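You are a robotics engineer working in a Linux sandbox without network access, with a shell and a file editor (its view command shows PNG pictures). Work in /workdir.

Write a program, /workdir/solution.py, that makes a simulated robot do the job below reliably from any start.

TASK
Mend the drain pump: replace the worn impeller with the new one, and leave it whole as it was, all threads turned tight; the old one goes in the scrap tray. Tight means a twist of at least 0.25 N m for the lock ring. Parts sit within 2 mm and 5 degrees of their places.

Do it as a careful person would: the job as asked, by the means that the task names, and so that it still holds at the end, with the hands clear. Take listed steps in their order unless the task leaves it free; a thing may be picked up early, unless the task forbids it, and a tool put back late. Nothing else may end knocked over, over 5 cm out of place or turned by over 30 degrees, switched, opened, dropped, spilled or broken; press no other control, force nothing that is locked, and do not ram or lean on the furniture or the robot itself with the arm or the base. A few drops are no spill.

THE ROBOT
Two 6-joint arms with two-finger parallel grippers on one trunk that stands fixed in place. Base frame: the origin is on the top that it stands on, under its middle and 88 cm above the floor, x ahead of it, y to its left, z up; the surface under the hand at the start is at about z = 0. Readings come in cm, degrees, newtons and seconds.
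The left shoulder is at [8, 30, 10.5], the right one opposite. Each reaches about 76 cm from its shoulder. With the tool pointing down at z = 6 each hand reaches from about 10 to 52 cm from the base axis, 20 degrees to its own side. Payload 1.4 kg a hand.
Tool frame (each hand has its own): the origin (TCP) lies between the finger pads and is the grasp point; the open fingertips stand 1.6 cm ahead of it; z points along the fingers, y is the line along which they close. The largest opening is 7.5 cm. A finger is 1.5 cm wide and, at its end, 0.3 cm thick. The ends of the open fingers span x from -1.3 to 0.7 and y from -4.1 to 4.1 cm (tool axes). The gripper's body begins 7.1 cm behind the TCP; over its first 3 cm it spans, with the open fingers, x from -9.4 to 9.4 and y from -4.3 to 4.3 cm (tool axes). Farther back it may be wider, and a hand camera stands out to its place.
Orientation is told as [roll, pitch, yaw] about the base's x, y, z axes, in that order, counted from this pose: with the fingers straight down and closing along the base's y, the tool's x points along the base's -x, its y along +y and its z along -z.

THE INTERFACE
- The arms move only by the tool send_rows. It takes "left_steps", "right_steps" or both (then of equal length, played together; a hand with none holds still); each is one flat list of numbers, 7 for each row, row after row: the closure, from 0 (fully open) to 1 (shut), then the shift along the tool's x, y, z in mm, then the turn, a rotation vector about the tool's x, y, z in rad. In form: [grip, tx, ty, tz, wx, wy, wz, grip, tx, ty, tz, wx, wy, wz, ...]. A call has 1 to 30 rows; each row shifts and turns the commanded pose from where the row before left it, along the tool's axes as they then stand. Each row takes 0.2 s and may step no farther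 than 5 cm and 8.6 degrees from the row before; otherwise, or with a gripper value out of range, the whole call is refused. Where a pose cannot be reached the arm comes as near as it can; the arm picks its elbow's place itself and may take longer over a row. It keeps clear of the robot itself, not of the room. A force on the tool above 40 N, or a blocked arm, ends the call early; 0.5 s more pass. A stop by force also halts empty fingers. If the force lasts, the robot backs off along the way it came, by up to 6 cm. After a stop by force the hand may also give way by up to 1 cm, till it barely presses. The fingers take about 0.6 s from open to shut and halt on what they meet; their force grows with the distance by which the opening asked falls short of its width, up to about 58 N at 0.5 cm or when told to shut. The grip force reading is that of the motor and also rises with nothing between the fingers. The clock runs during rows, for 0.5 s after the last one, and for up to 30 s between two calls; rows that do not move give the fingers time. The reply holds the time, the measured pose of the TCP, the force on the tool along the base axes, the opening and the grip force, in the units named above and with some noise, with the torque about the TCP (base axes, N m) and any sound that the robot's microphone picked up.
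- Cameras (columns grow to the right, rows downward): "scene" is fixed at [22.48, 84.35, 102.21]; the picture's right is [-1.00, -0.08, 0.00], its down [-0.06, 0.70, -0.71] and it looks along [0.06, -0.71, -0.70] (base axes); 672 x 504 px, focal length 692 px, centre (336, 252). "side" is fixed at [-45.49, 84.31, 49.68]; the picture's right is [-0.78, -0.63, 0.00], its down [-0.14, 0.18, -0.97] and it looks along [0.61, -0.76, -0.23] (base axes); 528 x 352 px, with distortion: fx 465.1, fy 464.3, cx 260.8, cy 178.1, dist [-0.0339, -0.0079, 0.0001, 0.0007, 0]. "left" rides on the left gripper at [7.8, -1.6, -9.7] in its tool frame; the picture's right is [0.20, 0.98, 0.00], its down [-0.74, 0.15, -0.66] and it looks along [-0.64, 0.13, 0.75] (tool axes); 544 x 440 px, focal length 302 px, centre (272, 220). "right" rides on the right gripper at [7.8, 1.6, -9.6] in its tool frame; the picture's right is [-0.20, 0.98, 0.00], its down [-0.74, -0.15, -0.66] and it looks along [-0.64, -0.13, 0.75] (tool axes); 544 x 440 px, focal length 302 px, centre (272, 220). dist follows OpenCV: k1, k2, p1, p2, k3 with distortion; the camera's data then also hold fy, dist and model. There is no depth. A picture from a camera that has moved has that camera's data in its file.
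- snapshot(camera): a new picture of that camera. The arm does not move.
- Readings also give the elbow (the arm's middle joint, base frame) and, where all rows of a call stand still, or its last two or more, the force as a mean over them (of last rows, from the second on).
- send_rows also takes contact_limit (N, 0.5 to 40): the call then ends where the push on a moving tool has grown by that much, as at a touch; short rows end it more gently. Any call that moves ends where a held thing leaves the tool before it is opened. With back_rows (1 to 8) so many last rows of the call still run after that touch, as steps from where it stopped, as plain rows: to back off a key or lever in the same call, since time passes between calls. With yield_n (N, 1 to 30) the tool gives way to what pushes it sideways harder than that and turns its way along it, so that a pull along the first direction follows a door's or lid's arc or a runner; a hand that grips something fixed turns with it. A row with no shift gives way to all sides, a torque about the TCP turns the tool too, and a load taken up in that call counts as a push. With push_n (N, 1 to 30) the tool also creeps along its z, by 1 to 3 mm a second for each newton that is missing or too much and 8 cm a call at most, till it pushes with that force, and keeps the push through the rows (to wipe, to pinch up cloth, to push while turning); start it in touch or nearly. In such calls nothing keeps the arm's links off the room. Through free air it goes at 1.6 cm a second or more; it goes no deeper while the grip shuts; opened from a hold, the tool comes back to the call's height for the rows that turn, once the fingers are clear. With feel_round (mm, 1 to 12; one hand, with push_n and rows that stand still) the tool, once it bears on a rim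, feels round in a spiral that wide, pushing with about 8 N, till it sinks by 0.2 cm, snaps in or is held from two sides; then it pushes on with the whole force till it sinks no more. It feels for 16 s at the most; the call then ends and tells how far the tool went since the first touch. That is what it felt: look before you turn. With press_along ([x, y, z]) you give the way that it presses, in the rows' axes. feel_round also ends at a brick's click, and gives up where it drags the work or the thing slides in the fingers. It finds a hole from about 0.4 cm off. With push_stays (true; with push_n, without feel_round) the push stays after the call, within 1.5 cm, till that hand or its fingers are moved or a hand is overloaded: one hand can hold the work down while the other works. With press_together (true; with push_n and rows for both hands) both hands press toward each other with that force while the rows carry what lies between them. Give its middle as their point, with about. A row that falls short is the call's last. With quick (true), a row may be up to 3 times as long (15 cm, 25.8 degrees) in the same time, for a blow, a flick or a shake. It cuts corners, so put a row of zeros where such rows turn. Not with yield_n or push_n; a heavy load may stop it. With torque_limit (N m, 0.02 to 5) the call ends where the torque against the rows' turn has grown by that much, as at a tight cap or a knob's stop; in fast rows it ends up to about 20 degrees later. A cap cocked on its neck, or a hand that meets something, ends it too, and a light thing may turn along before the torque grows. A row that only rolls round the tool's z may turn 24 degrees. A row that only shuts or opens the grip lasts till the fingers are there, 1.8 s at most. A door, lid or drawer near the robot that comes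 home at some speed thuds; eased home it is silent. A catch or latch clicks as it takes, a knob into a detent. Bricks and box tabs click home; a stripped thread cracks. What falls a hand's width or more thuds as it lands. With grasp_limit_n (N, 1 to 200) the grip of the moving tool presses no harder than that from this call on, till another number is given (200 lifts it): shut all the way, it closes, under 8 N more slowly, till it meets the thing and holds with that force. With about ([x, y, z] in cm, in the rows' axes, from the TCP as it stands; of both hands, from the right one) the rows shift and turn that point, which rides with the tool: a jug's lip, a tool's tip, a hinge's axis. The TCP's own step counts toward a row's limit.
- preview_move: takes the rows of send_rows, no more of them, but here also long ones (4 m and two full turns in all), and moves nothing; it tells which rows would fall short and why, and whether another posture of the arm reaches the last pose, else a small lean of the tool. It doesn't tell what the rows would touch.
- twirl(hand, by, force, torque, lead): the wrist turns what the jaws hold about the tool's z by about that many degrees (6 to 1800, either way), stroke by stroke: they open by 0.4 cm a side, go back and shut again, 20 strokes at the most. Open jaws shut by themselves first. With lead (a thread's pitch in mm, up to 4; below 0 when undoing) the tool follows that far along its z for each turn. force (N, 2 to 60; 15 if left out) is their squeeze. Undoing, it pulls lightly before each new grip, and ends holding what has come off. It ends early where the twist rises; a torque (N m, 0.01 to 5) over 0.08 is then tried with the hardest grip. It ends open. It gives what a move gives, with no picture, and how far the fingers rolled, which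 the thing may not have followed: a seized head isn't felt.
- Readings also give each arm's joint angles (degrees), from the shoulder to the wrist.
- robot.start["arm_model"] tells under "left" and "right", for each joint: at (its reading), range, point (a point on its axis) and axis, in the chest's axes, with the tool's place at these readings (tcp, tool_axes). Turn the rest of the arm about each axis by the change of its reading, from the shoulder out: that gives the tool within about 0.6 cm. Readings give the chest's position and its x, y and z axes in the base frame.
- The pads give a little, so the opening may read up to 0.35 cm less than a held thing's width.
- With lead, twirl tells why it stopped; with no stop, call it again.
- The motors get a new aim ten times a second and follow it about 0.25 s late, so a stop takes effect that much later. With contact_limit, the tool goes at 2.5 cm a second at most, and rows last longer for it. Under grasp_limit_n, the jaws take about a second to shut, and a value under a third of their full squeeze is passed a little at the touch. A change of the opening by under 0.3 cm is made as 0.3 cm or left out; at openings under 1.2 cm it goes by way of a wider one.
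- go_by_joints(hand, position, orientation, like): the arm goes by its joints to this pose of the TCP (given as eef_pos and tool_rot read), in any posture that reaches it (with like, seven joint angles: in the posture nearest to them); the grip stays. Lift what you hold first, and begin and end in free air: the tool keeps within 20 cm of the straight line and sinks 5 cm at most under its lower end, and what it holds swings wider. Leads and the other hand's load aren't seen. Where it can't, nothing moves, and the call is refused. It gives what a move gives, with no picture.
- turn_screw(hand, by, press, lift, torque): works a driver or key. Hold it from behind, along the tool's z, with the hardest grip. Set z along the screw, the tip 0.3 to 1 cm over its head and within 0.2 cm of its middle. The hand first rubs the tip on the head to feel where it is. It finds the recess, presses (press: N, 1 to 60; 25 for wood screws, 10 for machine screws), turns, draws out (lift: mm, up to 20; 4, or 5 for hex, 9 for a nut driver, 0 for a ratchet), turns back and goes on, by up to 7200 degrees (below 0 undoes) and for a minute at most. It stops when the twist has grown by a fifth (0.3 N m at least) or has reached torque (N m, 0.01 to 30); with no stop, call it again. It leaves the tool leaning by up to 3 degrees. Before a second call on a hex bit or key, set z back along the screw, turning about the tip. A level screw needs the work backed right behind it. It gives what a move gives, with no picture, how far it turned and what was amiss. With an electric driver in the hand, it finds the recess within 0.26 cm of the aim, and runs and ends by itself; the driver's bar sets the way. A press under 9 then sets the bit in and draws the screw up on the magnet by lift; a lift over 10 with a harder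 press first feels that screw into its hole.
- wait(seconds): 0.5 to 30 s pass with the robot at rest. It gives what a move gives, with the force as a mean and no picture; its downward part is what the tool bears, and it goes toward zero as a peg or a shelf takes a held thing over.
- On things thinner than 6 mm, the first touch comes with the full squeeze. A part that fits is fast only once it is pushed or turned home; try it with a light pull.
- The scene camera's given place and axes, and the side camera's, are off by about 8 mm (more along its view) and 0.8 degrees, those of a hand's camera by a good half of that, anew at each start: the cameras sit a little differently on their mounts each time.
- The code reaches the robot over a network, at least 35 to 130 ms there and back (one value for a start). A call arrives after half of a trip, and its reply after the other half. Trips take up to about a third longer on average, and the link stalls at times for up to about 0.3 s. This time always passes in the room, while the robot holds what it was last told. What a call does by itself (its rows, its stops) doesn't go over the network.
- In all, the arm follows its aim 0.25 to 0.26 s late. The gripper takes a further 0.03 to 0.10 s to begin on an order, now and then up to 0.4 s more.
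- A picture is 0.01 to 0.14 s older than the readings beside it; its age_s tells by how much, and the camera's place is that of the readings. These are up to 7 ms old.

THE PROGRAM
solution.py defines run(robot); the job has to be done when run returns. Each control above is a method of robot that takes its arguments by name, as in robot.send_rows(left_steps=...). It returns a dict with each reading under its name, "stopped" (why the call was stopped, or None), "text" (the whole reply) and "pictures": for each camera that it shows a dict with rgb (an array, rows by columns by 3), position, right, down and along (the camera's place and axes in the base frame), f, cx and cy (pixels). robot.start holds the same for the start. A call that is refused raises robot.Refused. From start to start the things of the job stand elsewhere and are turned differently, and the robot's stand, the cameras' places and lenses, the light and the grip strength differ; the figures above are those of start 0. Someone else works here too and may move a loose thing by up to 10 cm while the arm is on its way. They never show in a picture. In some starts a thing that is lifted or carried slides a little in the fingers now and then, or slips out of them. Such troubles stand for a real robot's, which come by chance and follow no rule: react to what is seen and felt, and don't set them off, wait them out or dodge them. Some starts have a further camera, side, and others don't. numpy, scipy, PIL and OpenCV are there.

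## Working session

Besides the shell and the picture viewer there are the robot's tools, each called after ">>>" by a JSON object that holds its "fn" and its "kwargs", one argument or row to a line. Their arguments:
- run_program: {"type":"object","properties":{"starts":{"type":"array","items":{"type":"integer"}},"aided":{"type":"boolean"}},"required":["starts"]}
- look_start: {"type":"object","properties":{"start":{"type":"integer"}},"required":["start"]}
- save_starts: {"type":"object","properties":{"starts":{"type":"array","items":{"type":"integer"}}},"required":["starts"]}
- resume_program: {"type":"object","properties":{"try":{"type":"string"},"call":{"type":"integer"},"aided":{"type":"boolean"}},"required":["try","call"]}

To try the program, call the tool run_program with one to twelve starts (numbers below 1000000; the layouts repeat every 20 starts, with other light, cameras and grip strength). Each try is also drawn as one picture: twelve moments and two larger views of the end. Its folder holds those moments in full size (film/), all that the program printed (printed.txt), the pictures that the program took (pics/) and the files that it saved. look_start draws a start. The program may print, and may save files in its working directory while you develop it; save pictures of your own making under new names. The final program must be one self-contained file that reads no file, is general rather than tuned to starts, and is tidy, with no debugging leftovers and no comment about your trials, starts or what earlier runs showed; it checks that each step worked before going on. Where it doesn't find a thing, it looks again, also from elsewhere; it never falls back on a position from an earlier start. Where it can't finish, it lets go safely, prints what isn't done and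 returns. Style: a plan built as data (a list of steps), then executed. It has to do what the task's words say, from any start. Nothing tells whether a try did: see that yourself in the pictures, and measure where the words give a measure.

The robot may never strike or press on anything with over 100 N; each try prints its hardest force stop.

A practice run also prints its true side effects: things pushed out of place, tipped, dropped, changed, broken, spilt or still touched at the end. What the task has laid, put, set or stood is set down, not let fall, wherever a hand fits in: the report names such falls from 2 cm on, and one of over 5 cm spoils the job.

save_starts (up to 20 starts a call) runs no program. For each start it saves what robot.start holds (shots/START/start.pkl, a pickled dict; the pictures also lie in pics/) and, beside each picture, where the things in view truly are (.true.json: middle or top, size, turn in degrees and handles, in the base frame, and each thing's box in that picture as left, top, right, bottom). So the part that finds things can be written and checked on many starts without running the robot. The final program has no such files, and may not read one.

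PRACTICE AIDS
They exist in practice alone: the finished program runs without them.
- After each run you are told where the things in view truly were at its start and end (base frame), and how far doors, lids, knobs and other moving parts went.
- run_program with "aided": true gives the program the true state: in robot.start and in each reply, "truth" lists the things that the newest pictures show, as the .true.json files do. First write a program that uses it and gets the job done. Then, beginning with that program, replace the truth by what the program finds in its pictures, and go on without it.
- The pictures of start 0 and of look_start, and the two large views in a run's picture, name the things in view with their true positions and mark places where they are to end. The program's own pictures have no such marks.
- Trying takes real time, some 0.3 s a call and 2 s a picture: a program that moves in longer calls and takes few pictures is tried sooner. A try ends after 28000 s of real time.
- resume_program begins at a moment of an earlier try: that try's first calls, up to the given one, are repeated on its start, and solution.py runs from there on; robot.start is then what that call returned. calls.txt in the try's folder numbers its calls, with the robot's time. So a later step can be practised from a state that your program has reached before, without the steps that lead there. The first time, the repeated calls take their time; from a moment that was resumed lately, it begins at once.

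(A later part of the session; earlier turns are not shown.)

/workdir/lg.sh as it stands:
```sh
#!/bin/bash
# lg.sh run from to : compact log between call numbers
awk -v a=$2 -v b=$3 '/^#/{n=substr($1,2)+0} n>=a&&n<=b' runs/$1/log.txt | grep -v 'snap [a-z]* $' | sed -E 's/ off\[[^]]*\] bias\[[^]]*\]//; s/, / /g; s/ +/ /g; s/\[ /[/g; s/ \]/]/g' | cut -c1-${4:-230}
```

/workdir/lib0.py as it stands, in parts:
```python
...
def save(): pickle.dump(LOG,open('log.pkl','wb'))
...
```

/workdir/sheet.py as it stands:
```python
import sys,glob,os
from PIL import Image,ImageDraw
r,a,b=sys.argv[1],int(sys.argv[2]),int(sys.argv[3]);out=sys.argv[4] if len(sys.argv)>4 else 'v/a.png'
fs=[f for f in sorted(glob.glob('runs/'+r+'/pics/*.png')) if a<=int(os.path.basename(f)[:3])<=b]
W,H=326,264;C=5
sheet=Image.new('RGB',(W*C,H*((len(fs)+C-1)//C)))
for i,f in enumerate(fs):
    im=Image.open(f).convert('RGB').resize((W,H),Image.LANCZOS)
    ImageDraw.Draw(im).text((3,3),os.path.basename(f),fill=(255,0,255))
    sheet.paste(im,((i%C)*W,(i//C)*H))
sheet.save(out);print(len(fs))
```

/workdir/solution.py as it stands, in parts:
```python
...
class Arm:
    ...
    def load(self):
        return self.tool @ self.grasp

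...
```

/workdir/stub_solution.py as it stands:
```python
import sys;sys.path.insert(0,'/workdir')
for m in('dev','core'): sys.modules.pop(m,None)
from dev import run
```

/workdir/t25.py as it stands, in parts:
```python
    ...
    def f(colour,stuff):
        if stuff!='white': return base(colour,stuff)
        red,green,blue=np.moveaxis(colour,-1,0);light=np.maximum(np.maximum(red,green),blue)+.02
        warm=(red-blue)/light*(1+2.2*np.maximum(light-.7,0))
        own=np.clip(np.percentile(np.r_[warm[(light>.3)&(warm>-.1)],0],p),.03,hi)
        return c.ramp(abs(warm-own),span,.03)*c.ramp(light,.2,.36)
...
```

```bash
cd /workdir && ls runs/051_start56094/pics/*.png | tail -32 | xargs -n1 basename | tr '\n' ' '; python sheet.py 051_start56094 192 260 v/a.png; cat sf.py
```

```text
161_right.png 163_right.png 167_right.png 170_right.png 176_right.png 179_right.png 181_right.png 183_right.png 185_right.png 187_right.png 191_right.png 194_right.png 201_right.png 205_left.png 207_left.png 209_left.png 211_left.png 214_left.png 216_left.png 219_right.png 223_left.png 226_right.png 229_left.png 233_right.png 236_left.png 238_left.png 240_left.png 242_left.png 245_left.png 247_left.png 250_right.png 253_left.png 21
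#!/usr/bin/env python
"""sf.py run n[:fitidx] ... [--crop x0,y0,x1,y1] [--sc s] [--cols c] [--raw] : pictures with the model outlines of a fit (default: best)"""
import sys,pickle,numpy as np,cv2,core as c
np.set_printoptions(precision=2,suppress=True,linewidth=200)
import os
GAINS=pickle.load(open('/workdir/gains.pkl','rb')) if os.path.exists('/workdir/gains.pkl') else {}
def load(run,n,raw=False):
    d=pickle.load(open(f'/workdir/runs/{run}/fits/{int(n):03d}.pkl','rb'))
    v=c.View.__new__(c.View);v.rgb=(d['rgb']/255*(1 if raw else GAINS.get((run,d['side']),1))).astype(np.float32);v.size=np.array(v.rgb.shape[1::-1]);v.focal=d['focal'];v.centre=d['centre'];v.camera=d['camera'];v.maps={}
    return v,d
def draw(v,fits,sc=1.5,crop=None):
    im=cv2.resize((v.rgb[...,::-1]**0.8*255).astype(np.uint8),None,fx=sc,fy=sc,interpolation=cv2.INTER_CUBIC)
    for pieces,guess,spread,pivot,behind,before,reach,f in fits:
        P,N,S=v.outline([*behind,*c.placed(pieces,f.pose),*before])
        if len(P)<2: continue
        px=v.pixels(P);m,t=v.edges(px,N,S,2.5)
        for p,mm,tt in zip(px,m,t):
            cv2.circle(im,tuple(np.round(((p+.5)*sc-.5)*16).astype(int)),14,(0,255,0) if tt>.3 and abs(mm)<1.2 else (0,0,255) if tt>.3 else (255,0,255),-1,cv2.LINE_AA,4)
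    if crop: im=im[int(crop[1]*sc):int(crop[3]*sc),int(crop[0]*sc):int(crop[2]*sc)]
    return np.ascontiguousarray(im)
def sheet(ims,cols,path='/workdir/v/a.png'):
    while len(ims)%cols: ims.append(ims[0]*0)
    cv2.imwrite(path,np.vstack([np.hstack(ims[i:i+cols]) for i in range(0,len(ims),cols)]))
if __name__=='__main__':
    a=sys.argv[1:];opt=lambda k,d:(a.pop(a.index(k)+1),a.remove(k))[0] if k in a else d
    crop=opt('--crop',None);crop=crop and list(map(int,crop.split(',')));sc=float(opt('--sc',1));cols=int(opt('--cols',2));raw='--raw' in a and not a.remove('--raw')
    ims=[]
    for s in a:
        if '_start' in s: run=s;continue
        n,*i=s.split(':');v,d=load(run,n);F=d['fits']
        if i: F=[F[int(k)] for k in i[0].split(',')]
        else:
            g={}
            for f in F: g.setdefault((len(f[0]),f[0][0].stuff),[]).append(f)
            F=[max(x,key=lambda f:f[-1].support*f[-1].share) for x in g.values()]
        print(n,[(f[0][0].stuff,round(f[-1].support),round(f[-1].share,2)) for f in F])
        im=draw(v,[] if raw else F,sc,crop);cv2.putText(im,n,(4,14),0,.5,(0,255,255),1);ims.append(im)
    sheet(ims,min(cols,len(ims)))
```

View /workdir/v/a.png

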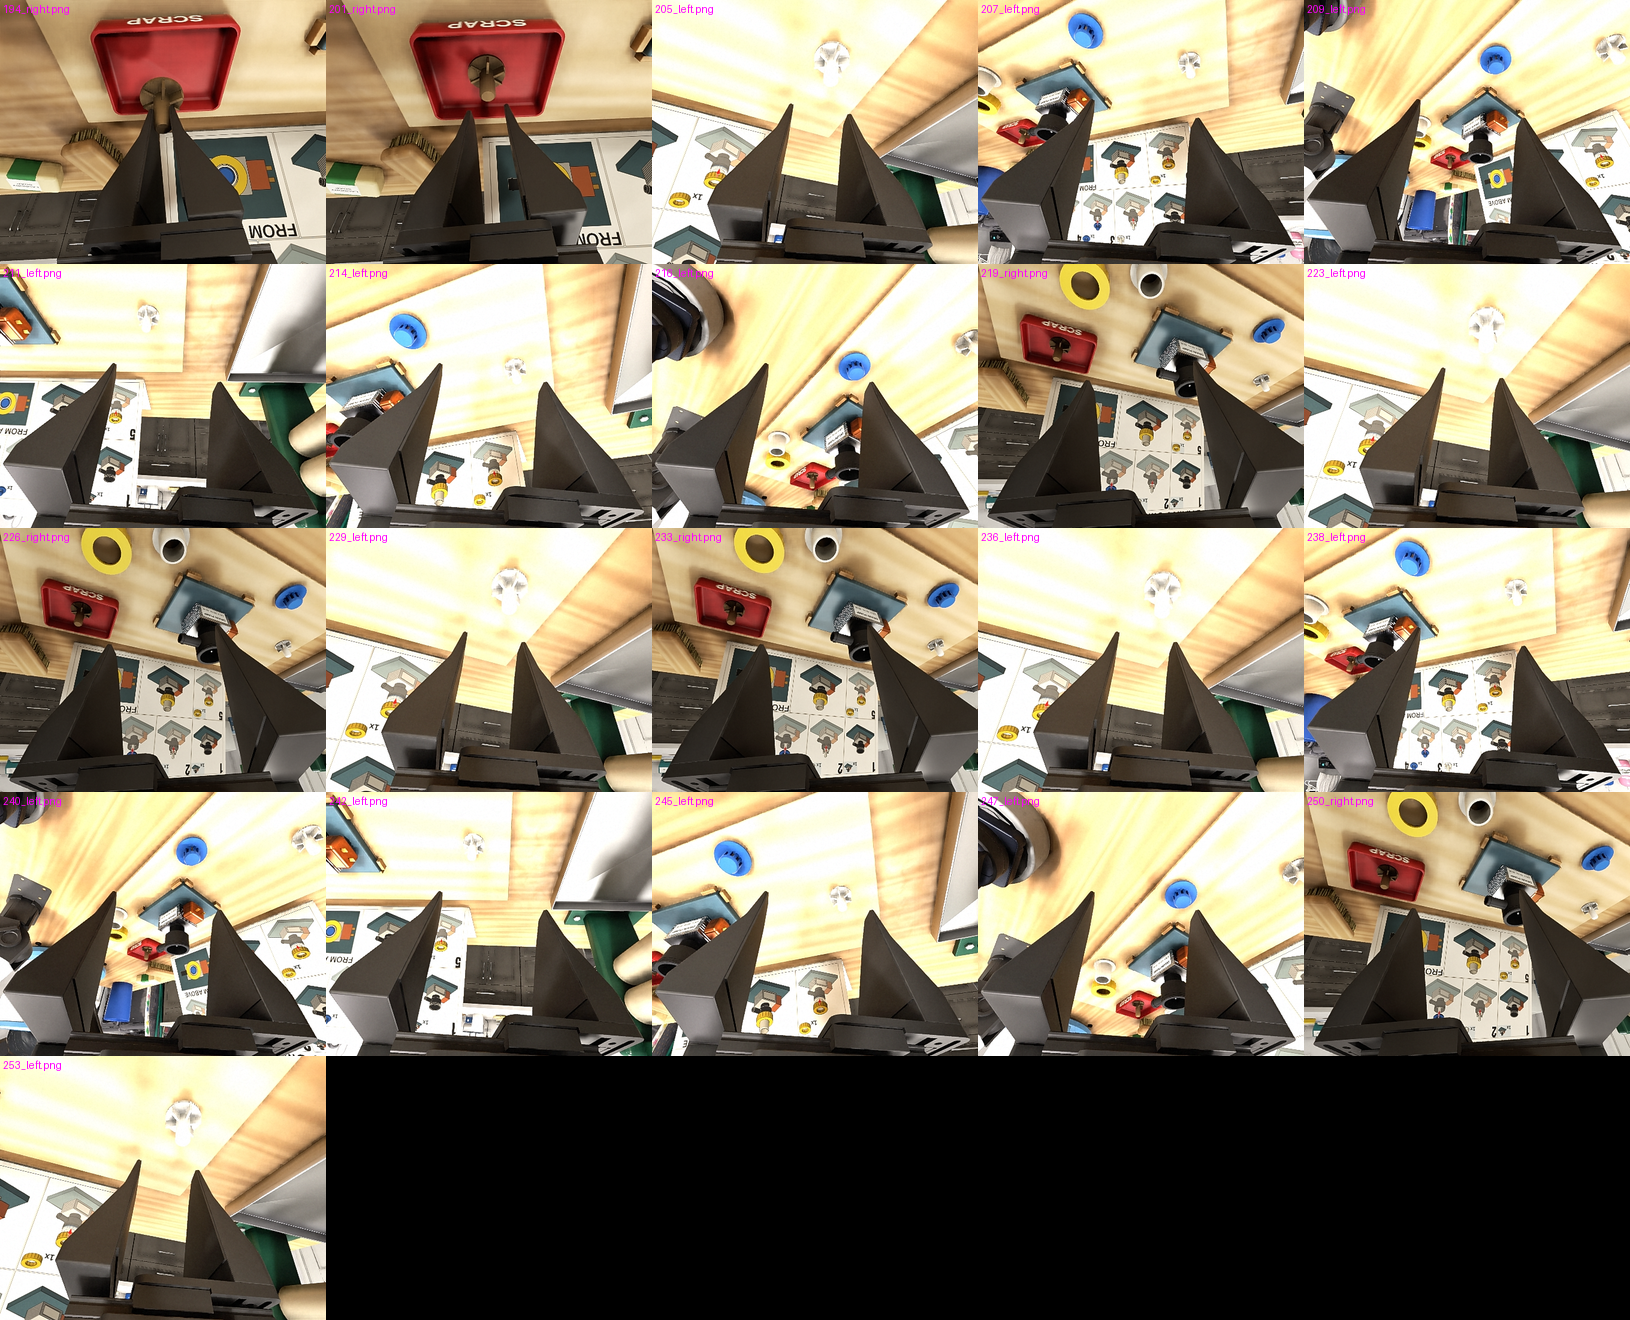

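```bash
cd /workdir && python - <<'E'
from PIL import Image
import numpy as np
ims=[]
for n,box in((205,(240,30,380,170)),(229,(240,30,380,170)),(207,(290,40,430,180)),(211,(180,20,320,160))):
    a=np.array(Image.open(f'runs/051_start56094/pics/{n}_left.png').convert('RGB').crop(box)).astype(float)
    s=np.clip((a-170)/85,0,1)*255
    b=np.repeat(np.clip((a[...,2:]-170)/85,0,1)*255,3,2)
    ims.append(np.vstack([a,s,b]))
im=Image.fromarray(np.hstack(ims).astype(np.uint8));im=im.resize((im.width*3,im.height*3),Image.NEAREST);im.save('v/a.png')
a=np.array(Image.open('runs/051_start56094/pics/205_left.png').convert('RGB'))
for y in(80,100,125,135):
    print(y,[tuple(int(v) for v in a[y,x]) for x in range(268,350,6)])
E
ls *.py | tr '\n' ' '
```

```text
80 [(255, 255, 222), (255, 255, 212), (255, 255, 245), (255, 254, 242), (255, 254, 247), (255, 255, 251), (250, 247, 237), (199, 183, 154), (253, 254, 255), (255, 255, 248), (255, 224, 159), (255, 255, 202), (255, 253, 220), (255, 255, 230)]
100 [(255, 255, 205), (255, 255, 247), (231, 224, 214), (120, 117, 109), (255, 255, 249), (255, 255, 244), (255, 255, 255), (236, 225, 204), (191, 179, 162), (232, 223, 203), (255, 254, 242), (254, 255, 214), (255, 254, 225), (253, 255, 228)]
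125 [(255, 255, 206), (255, 254, 195), (255, 237, 172), (255, 255, 236), (255, 255, 255), (255, 255, 255), (255, 255, 254), (255, 254, 255), (255, 255, 234), (253, 254, 229), (255, 253, 239), (255, 255, 244), (253, 253, 245), (255, 255, 253)]
135 [(255, 255, 233), (255, 255, 226), (255, 255, 213), (255, 255, 245), (255, 255, 255), (255, 255, 255), (255, 255, 255), (255, 255, 243), (254, 255, 219), (255, 255, 227), (255, 255, 230), (254, 254, 228), (255, 255, 232), (255, 255, 239)]
```

View /workdir/v/a.png

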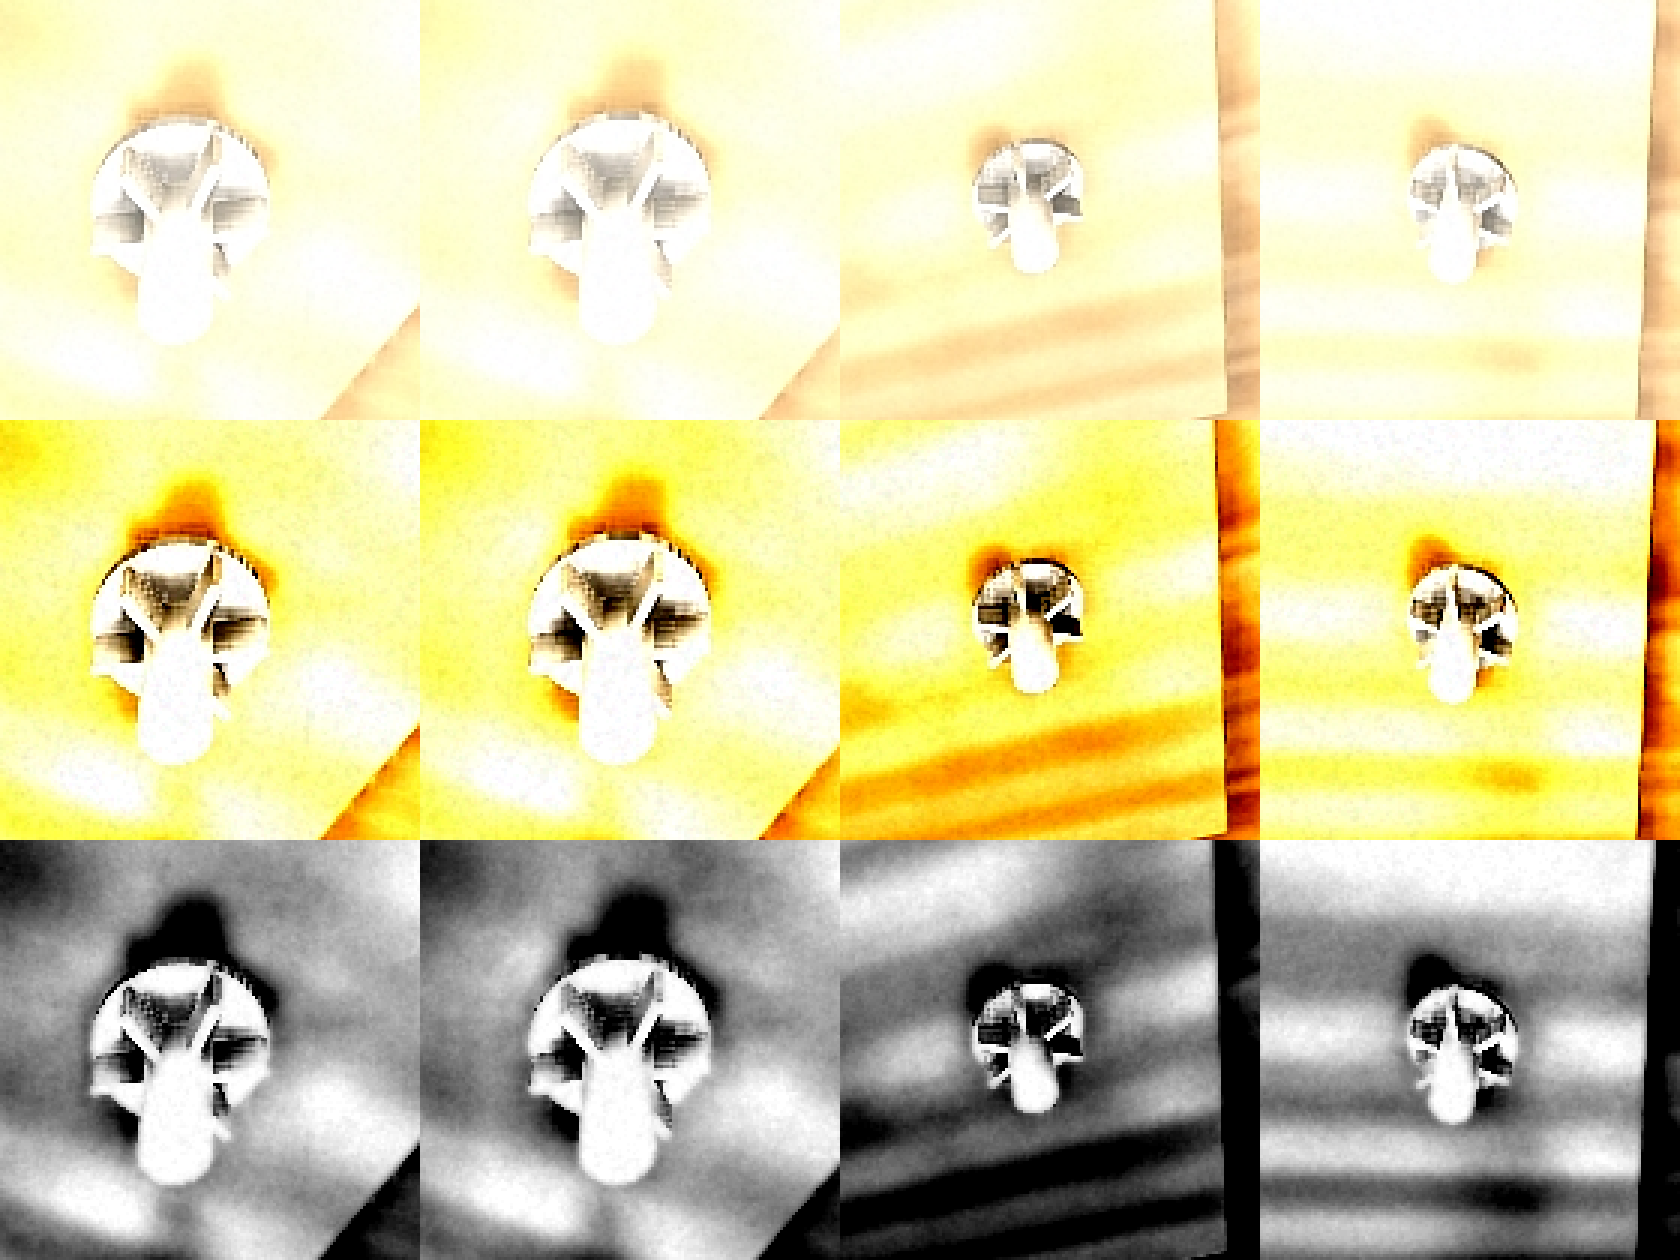

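```bash
cd /workdir && cat > t34.py <<'E'
import glob,os,re,numpy as np
from PIL import Image
seen={}
for r in sorted(glob.glob('runs/*_start*')):
    s=int(r.split('start')[1])
    for side in('left','right'):
        fs=[f for f in sorted(glob.glob(f'{r}/pics/*_{side}.png')) if 0<int(os.path.basename(f)[:3])<16]
        if not fs or int(r[5:8])<25: continue
        a=np.array(Image.open(fs[-1] if side=='left' else fs[0]).convert('RGB'))[:150].reshape(-1,3)
        seen[s,side]=((a[:,0]>250).mean(),(a[:,2]>230).mean(),np.percentile(a,70,axis=0))
for side in('left','right'):
    L=sorted(((v[2].sum(),k[0],v) for k,v in seen.items() if k[1]==side),key=lambda x:-x[0])
    print(side,len(L))
    for t,s,v in L[:8]+L[len(L)//2:len(L)//2+1]+L[-4:]: print('  ',s,'%.2f %.2f'%v[:2],v[2])
E
python t34.py; ls shots | wc -l; cat shares.py | head -40; cat gains.py; cp stub_solution.py solution.py; echo '{"stop":4}' > devcfg.json
```

```text
left 81
   56094 0.81 0.19 [255. 255. 219.]
   28068 0.12 0.01 [244. 229. 191.]
   37076 0.28 0.00 [249. 227. 180.]
   42079 0.32 0.01 [251. 228. 177.]
   9 0.54 0.01 [255. 229. 169.]
   22 0.00 0.01 [230. 219. 191.]
   23 0.15 0.01 [245. 216. 176.]
   27067 0.06 0.01 [239. 217. 174.]
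   58096 0.00 0.00 [213. 194. 153.]
   31071 0.00 0.00 [186. 168. 126.]
   20 0.00 0.00 [174. 157. 123.]
   57095 0.00 0.00 [173. 155. 121.]
   0 0.00 0.00 [170. 152. 126.]
right 81
   24 0.55 0.14 [255. 252. 200.]
   53091 0.42 0.07 [254. 238. 184.]
   39 0.37 0.01 [253. 225. 172.]
   20060 0.17 0.01 [243.  214.3 168. ]
   30 0.03 0.00 [232. 208. 172.]
   31 0.00 0.00 [226. 205. 168.]
   28068 0.00 0.00 [229. 204. 165.]
   1 0.01 0.01 [221. 206. 170.]
   59097 0.00 0.00 [203. 184. 148.]
   0 0.00 0.00 [176. 154. 124.]
   2041 0.00 0.00 [182. 159. 111.]
   23063 0.00 0.00 [172. 154. 120.]
   57095 0.00 0.00 [151. 129.  97.]
20
import re,glob,sys,numpy as np
for f in sorted(sum([glob.glob(f'runs/{r}*/log.txt') for r in sys.argv[1:]],[])):
    d={};step=0
    for l in open(f):
        if l.startswith('=='): step=int(l.split()[1])
        m=re.search(r'(sight_\w+|scrap_share) (.*)',l)
        if not m: continue
        if m.group(1)=='scrap_share': d.setdefault('scr',[]).append(float(m.group(2)));continue
        s=re.search(r'sh([0-9.]+)',l)
        if not s or 'None' in l or 'False' in l: continue
        k=m.group(1)[6:]
        if k=='load': k='L'+'RCTWNTCR'[min(step,12)-5]
        elif k=='loose': k='o'+{'lo':'R','in':'C','co':'T','wo':'W','ne':'N'}[m.group(2)[:2]]
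        d.setdefault(k,[]).append(float(s.group(1)))
    print(f[5:-8].replace('_start','/'),' '.join(f"{k}:{min(d[k])*100:.0f}/{np.median(d[k])*100:.0f}" if k in d else f'{k}:--/--' for k in 'pump tray LR LC LT LW LN oR oC oT oW oN'.split()),d.get('scr',''))
import glob,os,pickle,numpy as np,core as c,sf
G={}
for r in sorted(glob.glob('runs/0*_start*')):
    run=os.path.basename(r)
    if run[:3] not in('029','030','034'): continue
    for f in sorted(glob.glob(f'runs/{run}/fits/*.pkl'))[:8]:
        v,d=sf.load(run,os.path.basename(f)[:-4],raw=True)
        if (run,d['side']) in G: continue
        F=[x for x in d['fits'] if x[0][0].stuff=='dark']
        if not F: continue
        g=(c.FINGER_COLOUR/v.colours(c.placed(c.fingers(d['gap'])[:4],F[-1][-1].pose)).mean(0))**0.7
        G[run,d['side']]=g/g.mean()
pickle.dump(G,open('gains.pkl','wb'))
a=np.array(list(G.values()));print(len(G),a.min(0),a.mean(0),a.max(0))
```

```bash
cd /workdir && echo '{}' > devcfg.json && cat solution.py && grep -l "likeness" t*.py | tr '\n' ' '; cat t28.py t29.py 2>/dev/null | head -70
```

```text
import sys;sys.path.insert(0,'/workdir')
for m in('dev','core'): sys.modules.pop(m,None)
from dev import run
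t21.py t25.py import glob,pickle,numpy as np,itertools
np.set_printoptions(precision=3,suppress=True,linewidth=200)
D=[]
for f in sorted(glob.glob('runs/03[457]*/joints.pkl')):
    J=pickle.load(open(f,'rb'))
    for side in('left','right'):
        S=[]
        for j in J:
            if j['side']!=side: continue
            lead,last=np.zeros(6),j['first']
            for a in j['path']: lead,last=np.clip(lead+(a-last)/.12,-1,1),a
            if j['c1'] is None: continue
            S.append((lead,j['c1']-j['end'],j['end']-j['first'],j['path'][-1]-j['first'],j['rest'] and not j['touching'] and not j['stopped'],j['stopped'],j['end']))
        D.append(S)
def run(q0=.04,q1=.015,qd=0,r=.22,stuck=None,qall=0,ret=False):
    E=[]
    for S in D:
        st=np.c_[[0,-.15,0,-.15,0,0],[.3,1.05,.95,.85,.6,.7]].astype(float);P=np.tile(np.diag([.16,.04]),(6,1,1))
        for lead,lag,d,want,use,stop,end in S:
            if stop: st[:,0]=[0,-.15,0,-.15,0,0];P=P*np.diag([0,1])+np.diag([.16,0])
            P[:,0,0]+=(qd*d)**2+(qall*np.linalg.norm(d[1:4]))**2*np.array([0,1,1,1,0,0])
            if not use: continue
            inn=lag-st[:,0]-lead*st[:,1];full=abs(lead)==1;mv=(abs(d)>.2)&full;sk=full&~mv&(inn*lead>0.0)&(want*lead>.2)
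            if abs(want).max()<8: E.append(np.where(mv|sk,inn,np.nan))
            if stuck is not None: mv=mv|(sk&(inn*lead>stuck))
            P=P+np.diag([q0**2,q1**2]);t=np.c_[np.ones(6),lead];sh=np.einsum('jab,jb->ja',P,t);g=sh*(mv/((sh*t).sum(1)+r*r))[:,None]
            st=st+g*np.clip(inn,-.8,.8)[:,None];P=P-g[:,:,None]*sh[:,None,:]
    E=np.array(E);return np.sqrt(np.nanmean(E**2,0)),np.nanmean(abs(E)>.45,0)
print('base',*run())
for k in [dict(stuck=0),dict(stuck=.2),dict(qd=.005),dict(qd=.01),dict(qall=.005),dict(stuck=0,qd=.005),dict(stuck=0,q0=.08),dict(stuck=0,q1=.05),dict(stuck=0,q0=.08,q1=.05),dict(stuck=0,q0=.08,q1=.05,qd=.005),dict(stuck=0,q0=.12,q1=.1),dict(stuck=0,q0=.05,q1=.03,qall=.003)]: print(k,'\n    ',*run(**k))
for j in(1,2):
  print('joint',j)
  R=[]
  for S in D:
    A=np.array([[*lead[[j]],lag[j],d[j],end[1],end[2],abs(want[j])] for lead,lag,d,want,use,stop,end in S if use and abs(lead[j])==1 and abs(d[j])>.2]).reshape(-1,6)
    if len(A)<30: continue
    X=np.c_[np.ones(len(A)),A[:,0]];res=A[:,1]-X@np.linalg.lstsq(X,A[:,1],rcond=None)[0];R.append(np.c_[A,res])
  R=np.vstack(R)
  for w in(1,-1):
    print(' way',w)
    for lo,hi in((-40,-10),(-10,10),(10,25),(25,40),(40,90)):
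        row=[]
        for a,b in((0,.7),(.7,1.5),(1.5,4),(4,10),(10,99)):
            m=(R[:,0]==w)&(R[:,3]>lo)&(R[:,3]<=hi)&(R[:,5]>a)&(R[:,5]<=b)
            row.append(f"{R[m,6].mean():5.2f}±{R[m,6].std():.2f}({m.sum():4d})" if m.sum()>4 else ' '*16)
        print('  j2',lo,hi,'\t',*row)
import glob,pickle,numpy as np,itertools
np.set_printoptions(precision=3,suppress=True,linewidth=200)
D=[]
for f in sorted(glob.glob('runs/03[457]*/joints.pkl')):
    J=pickle.load(open(f,'rb'))
    for side in('left','right'):
        S=[]
        for j in J:
            if j['side']!=side: continue
            lead,last=np.zeros(6),j['first']
            for a in j['path']: lead,last=np.clip(lead+(a-last)/.12,-1,1),a
            if j['c1'] is None: continue
            S.append((lead,j['c1']-j['end'],j['end']-j['first'],j['path'][-1]-j['first'],j['rest'] and not j['touching'] and not j['stopped'],j['stopped'],j['end']))
        D.append(S)
def run(q0=.04,q1=.015,qd=0,r=.22,stuck=None,qall=0,k=0,k4=0,b2=1.05,pb=.2):
    E=[]
    for S in D:
        st=np.c_[[0,-.15,0,-.15,0,0],[.3,b2,.95,.85,.6,.7]].astype(float);P=np.tile(np.diag([.16,pb**2]),(6,1,1))
        for lead,lag,d,want,use,stop,end in S:
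            if stop: st[:,0]=[0,-.15,0,-.15,0,0];P=P*np.diag([0,1])+np.diag([.16,0])
            P[:,0,0]+=(qd*d)**2+(qall*np.linalg.norm(d[1:4]))**2*np.array([0,1,1,1,0,0])
            if not use: continue
            full=abs(lead)==1;lead=lead*np.array([1,1+k*(end[1]-10),1+k4*(end[1]-10),1,1,1]);inn=lag-st[:,0]-lead*st[:,1];mv=(abs(d)>.2)&full;sk=full&~mv&(inn*lead>0.0)&(want*lead>.2)
            if abs(want).max()<8: E.append(np.where(mv|sk,inn,np.nan))
```

>>> {"fn": "run_program", "kwargs": {
  "starts": [56094,55093],
  "aided": true
}}

```text
start 56094: the program ran to its end; ended at 343 s after 201 calls; force stops 0; side effects: none; picture: runs/052_start56094/film.png
truly, at the start (base frame, cm): inlet cover middle [32.0, -5.0, 13.0], turned -90.0 degrees; new impeller middle [33.1, 19.3, 2.7], turned -179.0 degrees; lock ring middle [32.0, -5.0, 11.0], turned -90.0 degrees; scrap top [39.0, -25.0, 1.3], turned -90.0 degrees; scrap tray middle [39.0, -25.0, 2.0], turned -90.0 degrees; wringer crank middle [34.5, 47.0, 14.5], turned to 0.0 degrees (shut 0.0, open 360.0); scrubbing brush middle [55.0, -35.0, 2.0], turned -165.0 degrees; wringer top roller middle [33.0, 47.0, 19.9], turned to -0.0 degrees (shut 0.0, open 360.0); crank washer crank middle [25.0, -41.0, 21.9], turned to -0.0 degrees (shut 0.0, open 360.0); island cupboard drawer middle [46.2, 27.0, -14.3], slid to 0.0 (shut 0.0, open 42.0); drain pump middle [32.0, -5.0, 5.9], turned -90.0 degrees; pump board middle [33.0, -5.0, 1.0], turned -90.0 degrees; soap bar middle [58.0, -49.0, 1.7], turned -110.0 degrees; pump leaflet middle [57.0, -5.0, 14.3], turned -90.0 degrees; crank washer middle [25.0, -62.2, 12.0], turned 90.0 degrees
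truly, at the end (base frame, cm): inlet cover middle [22.9, -16.8, 2.7], turned -36.0 degrees; new impeller middle [33.1, 19.3, 2.7], turned -179.0 degrees; lock ring middle [26.9, -23.0, 1.9], turned -73.0 degrees; worn impeller middle [38.9, -25.2, 3.1], turned -124.0 degrees; scrap top [39.0, -25.0, 1.3], turned -90.0 degrees; crank washer crank middle [25.0, -41.0, 21.9], turned to -0.0 degrees (shut 0.0, open 360.0); scrap tray middle [39.0, -25.0, 2.0], turned -90.0 degrees; drain pump middle [32.0, -5.0, 5.9], turned -90.0 degrees; pump board middle [33.0, -5.0, 1.0], turned -90.0 degrees; island cupboard drawer middle [46.2, 27.0, -14.3], slid to 0.0 (shut 0.0, open 42.0); wringer crank middle [34.5, 47.0, 14.5], turned to 0.0 degrees (shut 0.0, open 360.0); wringer top roller middle [33.0, 47.0, 19.9], turned to -0.0 degrees (shut 0.0, open 360.0); pump leaflet middle [57.0, -5.0, 14.3], turned -90.0 degrees; scrubbing brush middle [55.0, -35.0, 2.0], turned -165.0 degrees; crank washer middle [25.0, -62.2, 12.0], turned 90.0 degrees; soap bar middle [58.0, -49.0, 1.7], turned -110.0 degrees
truly, parts that move: wringer crank turns from 0 (shut) to 360 (open) degrees: 0 at the start, 0 to 0 on the way, 0 at the end; wringer top roller turns from 0 (shut) to 360 (open) degrees: -0 at the start, -0 to -0 on the way, -0 at the end; crank washer crank turns from 0 (shut) to 360 (open) degrees: -0 at the start, -0 to -0 on the way, -0 at the end; island cupboard drawer slides from 0 (shut) to 420 (open) mm: 0 at the start, 0 to 0 on the way, 0 at the end
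177   the new impeller is not where it was
183   the new impeller is not where it was
189   the new impeller is not where it was
195   the new impeller is not where it was
201   the new impeller is not where it was
FAILED 201 Trouble('too many setbacks')

start 55093: the program ran to its end; ended at 574 s after 365 calls; force stops 0; side effects: none; picture: runs/052_start55093/film.png
truly, at the start (base frame, cm): inlet cover middle [32.0, -5.0, 13.0], turned -90.0 degrees; new impeller middle [28.9, 12.3, 2.7], turned 143.0 degrees; lock ring middle [32.0, -5.0, 11.0], turned -90.0 degrees; scrap top [39.0, -25.0, 1.3], turned -90.0 degrees; scrap tray middle [39.0, -25.0, 2.0], turned -90.0 degrees; wringer crank middle [34.5, 47.0, 14.5], turned to 0.0 degrees (shut 0.0, open 360.0); scrubbing brush middle [55.0, -35.0, 2.0], turned -165.0 degrees; wringer top roller middle [33.0, 47.0, 19.9], turned to -0.0 degrees (shut 0.0, open 360.0); crank washer crank middle [25.0, -41.0, 21.9], turned to -0.0 degrees (shut 0.0, open 360.0); island cupboard drawer middle [46.2, 27.0, -14.3], slid to 0.0 (shut 0.0, open 42.0); drain pump middle [32.0, -5.0, 5.9], turned -90.0 degrees; pump board middle [33.0, -5.0, 1.0], turned -90.0 degrees; soap bar middle [58.0, -49.0, 1.7], turned -110.0 degrees; pump leaflet middle [58.3, -6.3, 14.3], turned -93.0 degrees; crank washer middle [25.0, -62.2, 12.0], turned 90.0 degrees
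truly, at the end (base frame, cm): inlet cover middle [32.0, -5.0, 13.0], turned -93.0 degrees; new impeller middle [32.0, -4.9, 10.3], turned 134.0 degrees; lock ring middle [32.0, -4.9, 11.0], turned -63.0 degrees; worn impeller middle [38.9, -25.3, 3.1], turned -126.0 degrees; scrap top [39.0, -25.0, 1.3], turned -90.0 degrees; crank washer crank middle [25.0, -41.0, 21.9], turned to -0.0 degrees (shut 0.0, open 360.0); wringer top roller middle [33.0, 47.0, 19.9], turned to -0.0 degrees (shut 0.0, open 360.0); wringer crank middle [34.5, 47.0, 14.5], turned to 0.0 degrees (shut 0.0, open 360.0); scrap tray middle [39.0, -25.0, 2.0], turned -90.0 degrees; drain pump middle [32.0, -4.9, 5.9], turned -91.0 degrees; pump board middle [33.0, -5.0, 1.0], turned -90.0 degrees; scrubbing brush middle [55.0, -35.0, 2.0], turned -165.0 degrees; crank washer middle [25.0, -62.2, 12.0], turned 90.0 degrees; pump leaflet middle [58.3, -6.3, 14.3], turned -93.0 degrees; island cupboard drawer middle [46.2, 27.0, -14.3], slid to 0.0 (shut 0.0, open 42.0); soap bar middle [58.0, -49.0, 1.7], turned -110.0 degrees
truly, parts that move: wringer crank turns from 0 (shut) to 360 (open) degrees: 0 at the start, 0 to 0 on the way, 0 at the end; wringer top roller turns from 0 (shut) to 360 (open) degrees: -0 at the start, -0 to -0 on the way, -0 at the end; crank washer crank turns from 0 (shut) to 360 (open) degrees: -0 at the start, -0 to -0 on the way, -0 at the end; island cupboard drawer slides from 0 (shut) to 420 (open) mm: 0 at the start, 0 to 0 on the way, 0 at the end
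166   the new impeller is not where it was
361   the twist on the lock ring reads 1.01 N m
done 365 981s
```

```bash
cd /workdir && cp core_v9.py solution.py; ./lg.sh 052_start56094 0 22 170 | grep -v -E 'File|\^' | grep -E 'sight|snap left|==' ; ./lg.sh 052_start56094 174 190 170 | grep -E 'sight|snap left|=='; ls runs/052_start56094/*.pkl | tr '\n' ' '; cat t25.py; python - <<'E'
import pickle,sf,numpy as np
v,d=sf.load('052_start56094',177,raw=True)
print(v.rgb.reshape(-1,3).max(0), len(d['fits']), [(round(f[-1].support),round(f[-1].share,2)) for f in d['fits']])
E
```

```text
== 0 find the pump 0s [0. -0.15 0. -0.15 0. 0. 0.3 1.05 0.95 0.85 0.6 0.7]
== 1 find the scrap tray 7s [-0.1 0.01 -0.31 -0.05 0. -0.15 0.28 1.03 0.87 0.83 0.6 0.66]
 sight_tray True [39.23 -24.39 0.48] ax[0.7 0.] sup100 sh0.86
== 2 measure the left hand against the pump 12s [-0.03 0. -0.26 -0.04 0. -0.03 0.23 1.02 0.84 0.82 0.6 0.58]
 sight_pump sup59 sh0.25 tcp[-5.85 10.67 21.73]
== 3 find the new impeller 20s [0.08 -0. -0.11 -0.15 -0.01 -0.03 0.3 1.03 0.93 0.74 0.61 0.58]
 sight_loose new impeller None sup10 sh0.26
 sight_loose new impeller None sup19 sh0.44
 sight_loose new impeller None sup11 sh0.32
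 sight_loose new impeller None sup9 sh0.22
 sight_loose new impeller None sup10 sh0.23
 sight_loose new impeller [33.46 19.94 0.82] ax[-0. 0.] sup24 sh0.70
== 4 undo the lock ring 43s [0.1 0. -0.1 -0.16 -0.01 -0.03 0.31 1.03 0.92 0.74 0.61 0.58]
 sight_loose worn impeller [39.28 -24.04 0.95] ax[0.8 0.7] sup55 sh0.74
== 9 fit the new impeller 474s [0.13 -0.16 -0.2 -0.27 0.01 -0.14 0.37 1.2 0.94 0.8 0.82 0.84]
 sight_loose new impeller None sup4 sh0.05
 sight_loose new impeller None sup17 sh0.42
 sight_loose new impeller [34.34 20.37 0.86] ax[0.1 -0.4] sup35 sh0.67
 sight_loose new impeller None sup10 sh0.13
 sight_loose new impeller [33.25 19.05 0.99] ax[0. -0.1] sup24 sh0.68
 sight_loose new impeller None sup7 sh0.09
runs/052_start56094/ck00_0.pkl runs/052_start56094/ck01_3.pkl runs/052_start56094/ck02_5.pkl runs/052_start56094/ck03_9.pkl runs/052_start56094/ck04_22.pkl runs/052_start56094/ck05_86.pkl runs/052_start56094/ck06_110.pkl runs/052_start56094/ck07_131.pkl runs/052_start56094/ck08_151.pkl runs/052_start56094/ck09_174.pkl runs/052_start56094/joints.pkl import sys,pickle,numpy as np,sf,core as c,time
from numpy.linalg import inv
from multiprocessing import Pool
np.set_printoptions(precision=2,suppress=True,linewidth=200)
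I=pickle.load(open('index.pkl','rb'));base=c.likeness
def variant(p,hi,span):
    def f(colour,stuff):
        if stuff!='white': return base(colour,stuff)
        red,green,blue=np.moveaxis(colour,-1,0);light=np.maximum(np.maximum(red,green),blue)+.02
        warm=(red-blue)/light*(1+2.2*np.maximum(light-.7,0))
        own=np.clip(np.percentile(np.r_[warm[(light>.3)&(warm>-.1)],0],p),.03,hi)
        return c.ramp(abs(warm-own),span,.03)*c.ramp(light,.2,.36)
    return f
V=[base,variant(3,.25,.3),variant(10,.25,.3),variant(20,.25,.3),variant(10,.3,.27)]
def one(a):
    run,n,k,i,sh=a
    v,d=sf.load(run,n,True);key=k[0];T=d['truth'].get(key)
    if T is None or T[0][2]>3.2: return
    P={'N':c.NEW,'C':c.COVER}[key]
    pos=np.array(T[0])-[0,0,1.78];eye=d['mount']@inv(d['tool'])
    p=c.carry(eye,pos+[0,0,1.5]);px=v.pixels(p)
    if p[2]<3 or (px<15).any() or (px>v.size-15).any(): return
    before=d['fits'][i][5]
    if v.paint(before)[0][int(px[1]),int(px[0])]>=0: return
    out=[]
    for f in V:
        c.likeness=f;v.maps={}
        f=v.search(P.pieces,eye,[c.shift(*pos)],[1,1,.4,1.5,1.5,.01],pivot=P.pinch,before=before)[0]
        out.append([f.share,f.support,np.linalg.norm((inv(eye)@f.pose)[:2,3]-pos[:2])])
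    return run,n,k,d['side'],np.array(out)
if __name__=='__main__':
    R=[r for r in Pool(2).map(one,[x for x in I if x[2] in('No','Co')]) if r]
    for k in('No','Co'):
        S=[r for r in R if r[2]==k];a=np.array([r[4] for r in S])
        print(k,len(S));print(np.percentile(a[:,:,0],[0,2,5,25,50],axis=0).T,(a[:,:,2]>2).sum(0))
        for r in sorted(S,key=lambda r:r[4][:,0].min())[:16]: print('   ',r[:4],r[4][:,0],r[4][:,2])
[0.95 0.99 1.  ] 1 [(4, 0.05)]
```

```bash
cd /workdir && nproc && cat > mkbench.py <<'E'
# bench.pkl: raw picture file, gains, exposure factor and the reference fits for each view
import glob,os,pickle,numpy as np,core as c
from PIL import Image
B=[]
for r in sorted(glob.glob('runs/046_*')+glob.glob('runs/052_*')+glob.glob('runs/037_*')):
    P=[f for f in sorted(glob.glob(r+'/pics/*.png')) if not os.path.basename(f).startswith('000')]
    F=sorted(glob.glob(r+'/fits/*.pkl'))
    if len(P)!=len(F): print('skip',r,len(P),len(F));continue
    level={};gains={}
    for p,f in zip(P,F):
        d=pickle.load(open(f,'rb'));raw=np.array(Image.open(p).convert('RGB'));side=d['side'];assert side in p
        m=((raw>60)&(raw<200)).all(2);g=d['rgb'][m].sum(0)/raw[m].sum(0)
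        level.setdefault(side,np.percentile(raw[:150,:,2],70))
        groups={}
        for x in d['fits']:
            stuffs={q.stuff for q in x[0]}
            if 'plate' in stuffs: kind='pump'
            elif len(x[0])==5 and stuffs=={'dark'}: kind='fingers'
            elif 'red' in stuffs: kind='tray'
            else:
                kind={'yellow':'R','blue':'T','brown':'W','white':'C' if 'bore' in stuffs else 'N'}[x[0][0].stuff]
                kind+='o' if x[2][0]==1 else 's' if x[2][0]==.07 else 'x' if x[2][0]==2 else 'l'
            groups.setdefault(kind,[]).append(x)
        for kind,xs in groups.items():
            x=xs[-1] if kind=='fingers' else max(xs,key=lambda x:x[-1].support*x[-1].share)
            if kind[1:]=='x' or (x[-1].share<.45 or x[-1].support<15): continue
            B.append(dict(run=r[5:],n=d['n'],pic=p,side=side,gains=g,level=level[side],kind=kind,args=x[:-1],ref=x[-1],focal=d['focal'],centre=d['centre'],eye=d['mount']@np.linalg.inv(d['tool'])))
    print(r,level)
pickle.dump(B,open('bench.pkl','wb'))
import collections;print(collections.Counter(b['kind'] for b in B))
E
python mkbench.py
```

```text
2
runs/037_start20060 {'right': np.float64(168.0), 'left': np.float64(161.0)}
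runs/037_start21061 {'right': np.float64(127.0), 'left': np.float64(131.0)}
runs/037_start22062 {'right': np.float64(146.0), 'left': np.float64(139.0)}
runs/037_start23063 {'right': np.float64(120.0), 'left': np.float64(141.0)}
runs/037_start24064 {'right': np.float64(136.0), 'left': np.float64(128.0)}
runs/037_start25065 {'right': np.float64(124.0), 'left': np.float64(154.0)}
runs/037_start26066 {'right': np.float64(143.0), 'left': np.float64(152.0)}
runs/037_start27067 {'right': np.float64(152.0), 'left': np.float64(169.0)}
runs/037_start28068 {'right': np.float64(165.0), 'left': np.float64(172.0)}
runs/037_start30070 {'right': np.float64(128.0), 'left': np.float64(112.0)}
runs/037_start31071 {'right': np.float64(129.0), 'left': np.float64(130.0)}
runs/046_start22062 {'right': np.float64(146.0), 'left': np.float64(138.0)}
runs/046_start27067 {'right': np.float64(152.0), 'left': np.float64(169.0)}
runs/046_start33072 {'right': np.float64(124.0), 'left': np.float64(147.0)}
runs/046_start34073 {'right': np.float64(139.0), 'left': np.float64(133.0)}
runs/046_start35074 {'right': np.float64(138.0), 'left': np.float64(145.0)}
runs/046_start36075 {'right': np.float64(138.0), 'left': np.float64(136.0)}
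runs/046_start37076 {'right': np.float64(165.0), 'left': np.float64(169.0)}
runs/046_start4043 {'right': np.float64(167.0), 'left': np.float64(169.0)}
runs/046_start7047 {'right': np.float64(138.0), 'left': np.float64(131.0)}
runs/046_start9050 {'right': np.float64(141.0), 'left': np.float64(143.0)}
runs/052_start55093 {'right': np.float64(125.0), 'left': np.float64(123.0)}
runs/052_start56094 {'right': np.float64(137.0), 'left': np.float64(216.0)}
Counter({'pump': 1561, 'Rs': 368, 'Rl': 154, 'Tl': 147, 'Cl': 144, 'Ro': 139, 'No': 133, 'To': 127, 'Co': 116, 'tray': 105, 'Nl': 95, 'fingers': 46, 'Wl': 46, 'Wo': 26, 'Ns': 22, 'Ts': 22, 'Cs': 21, 'Ws': 1})
```

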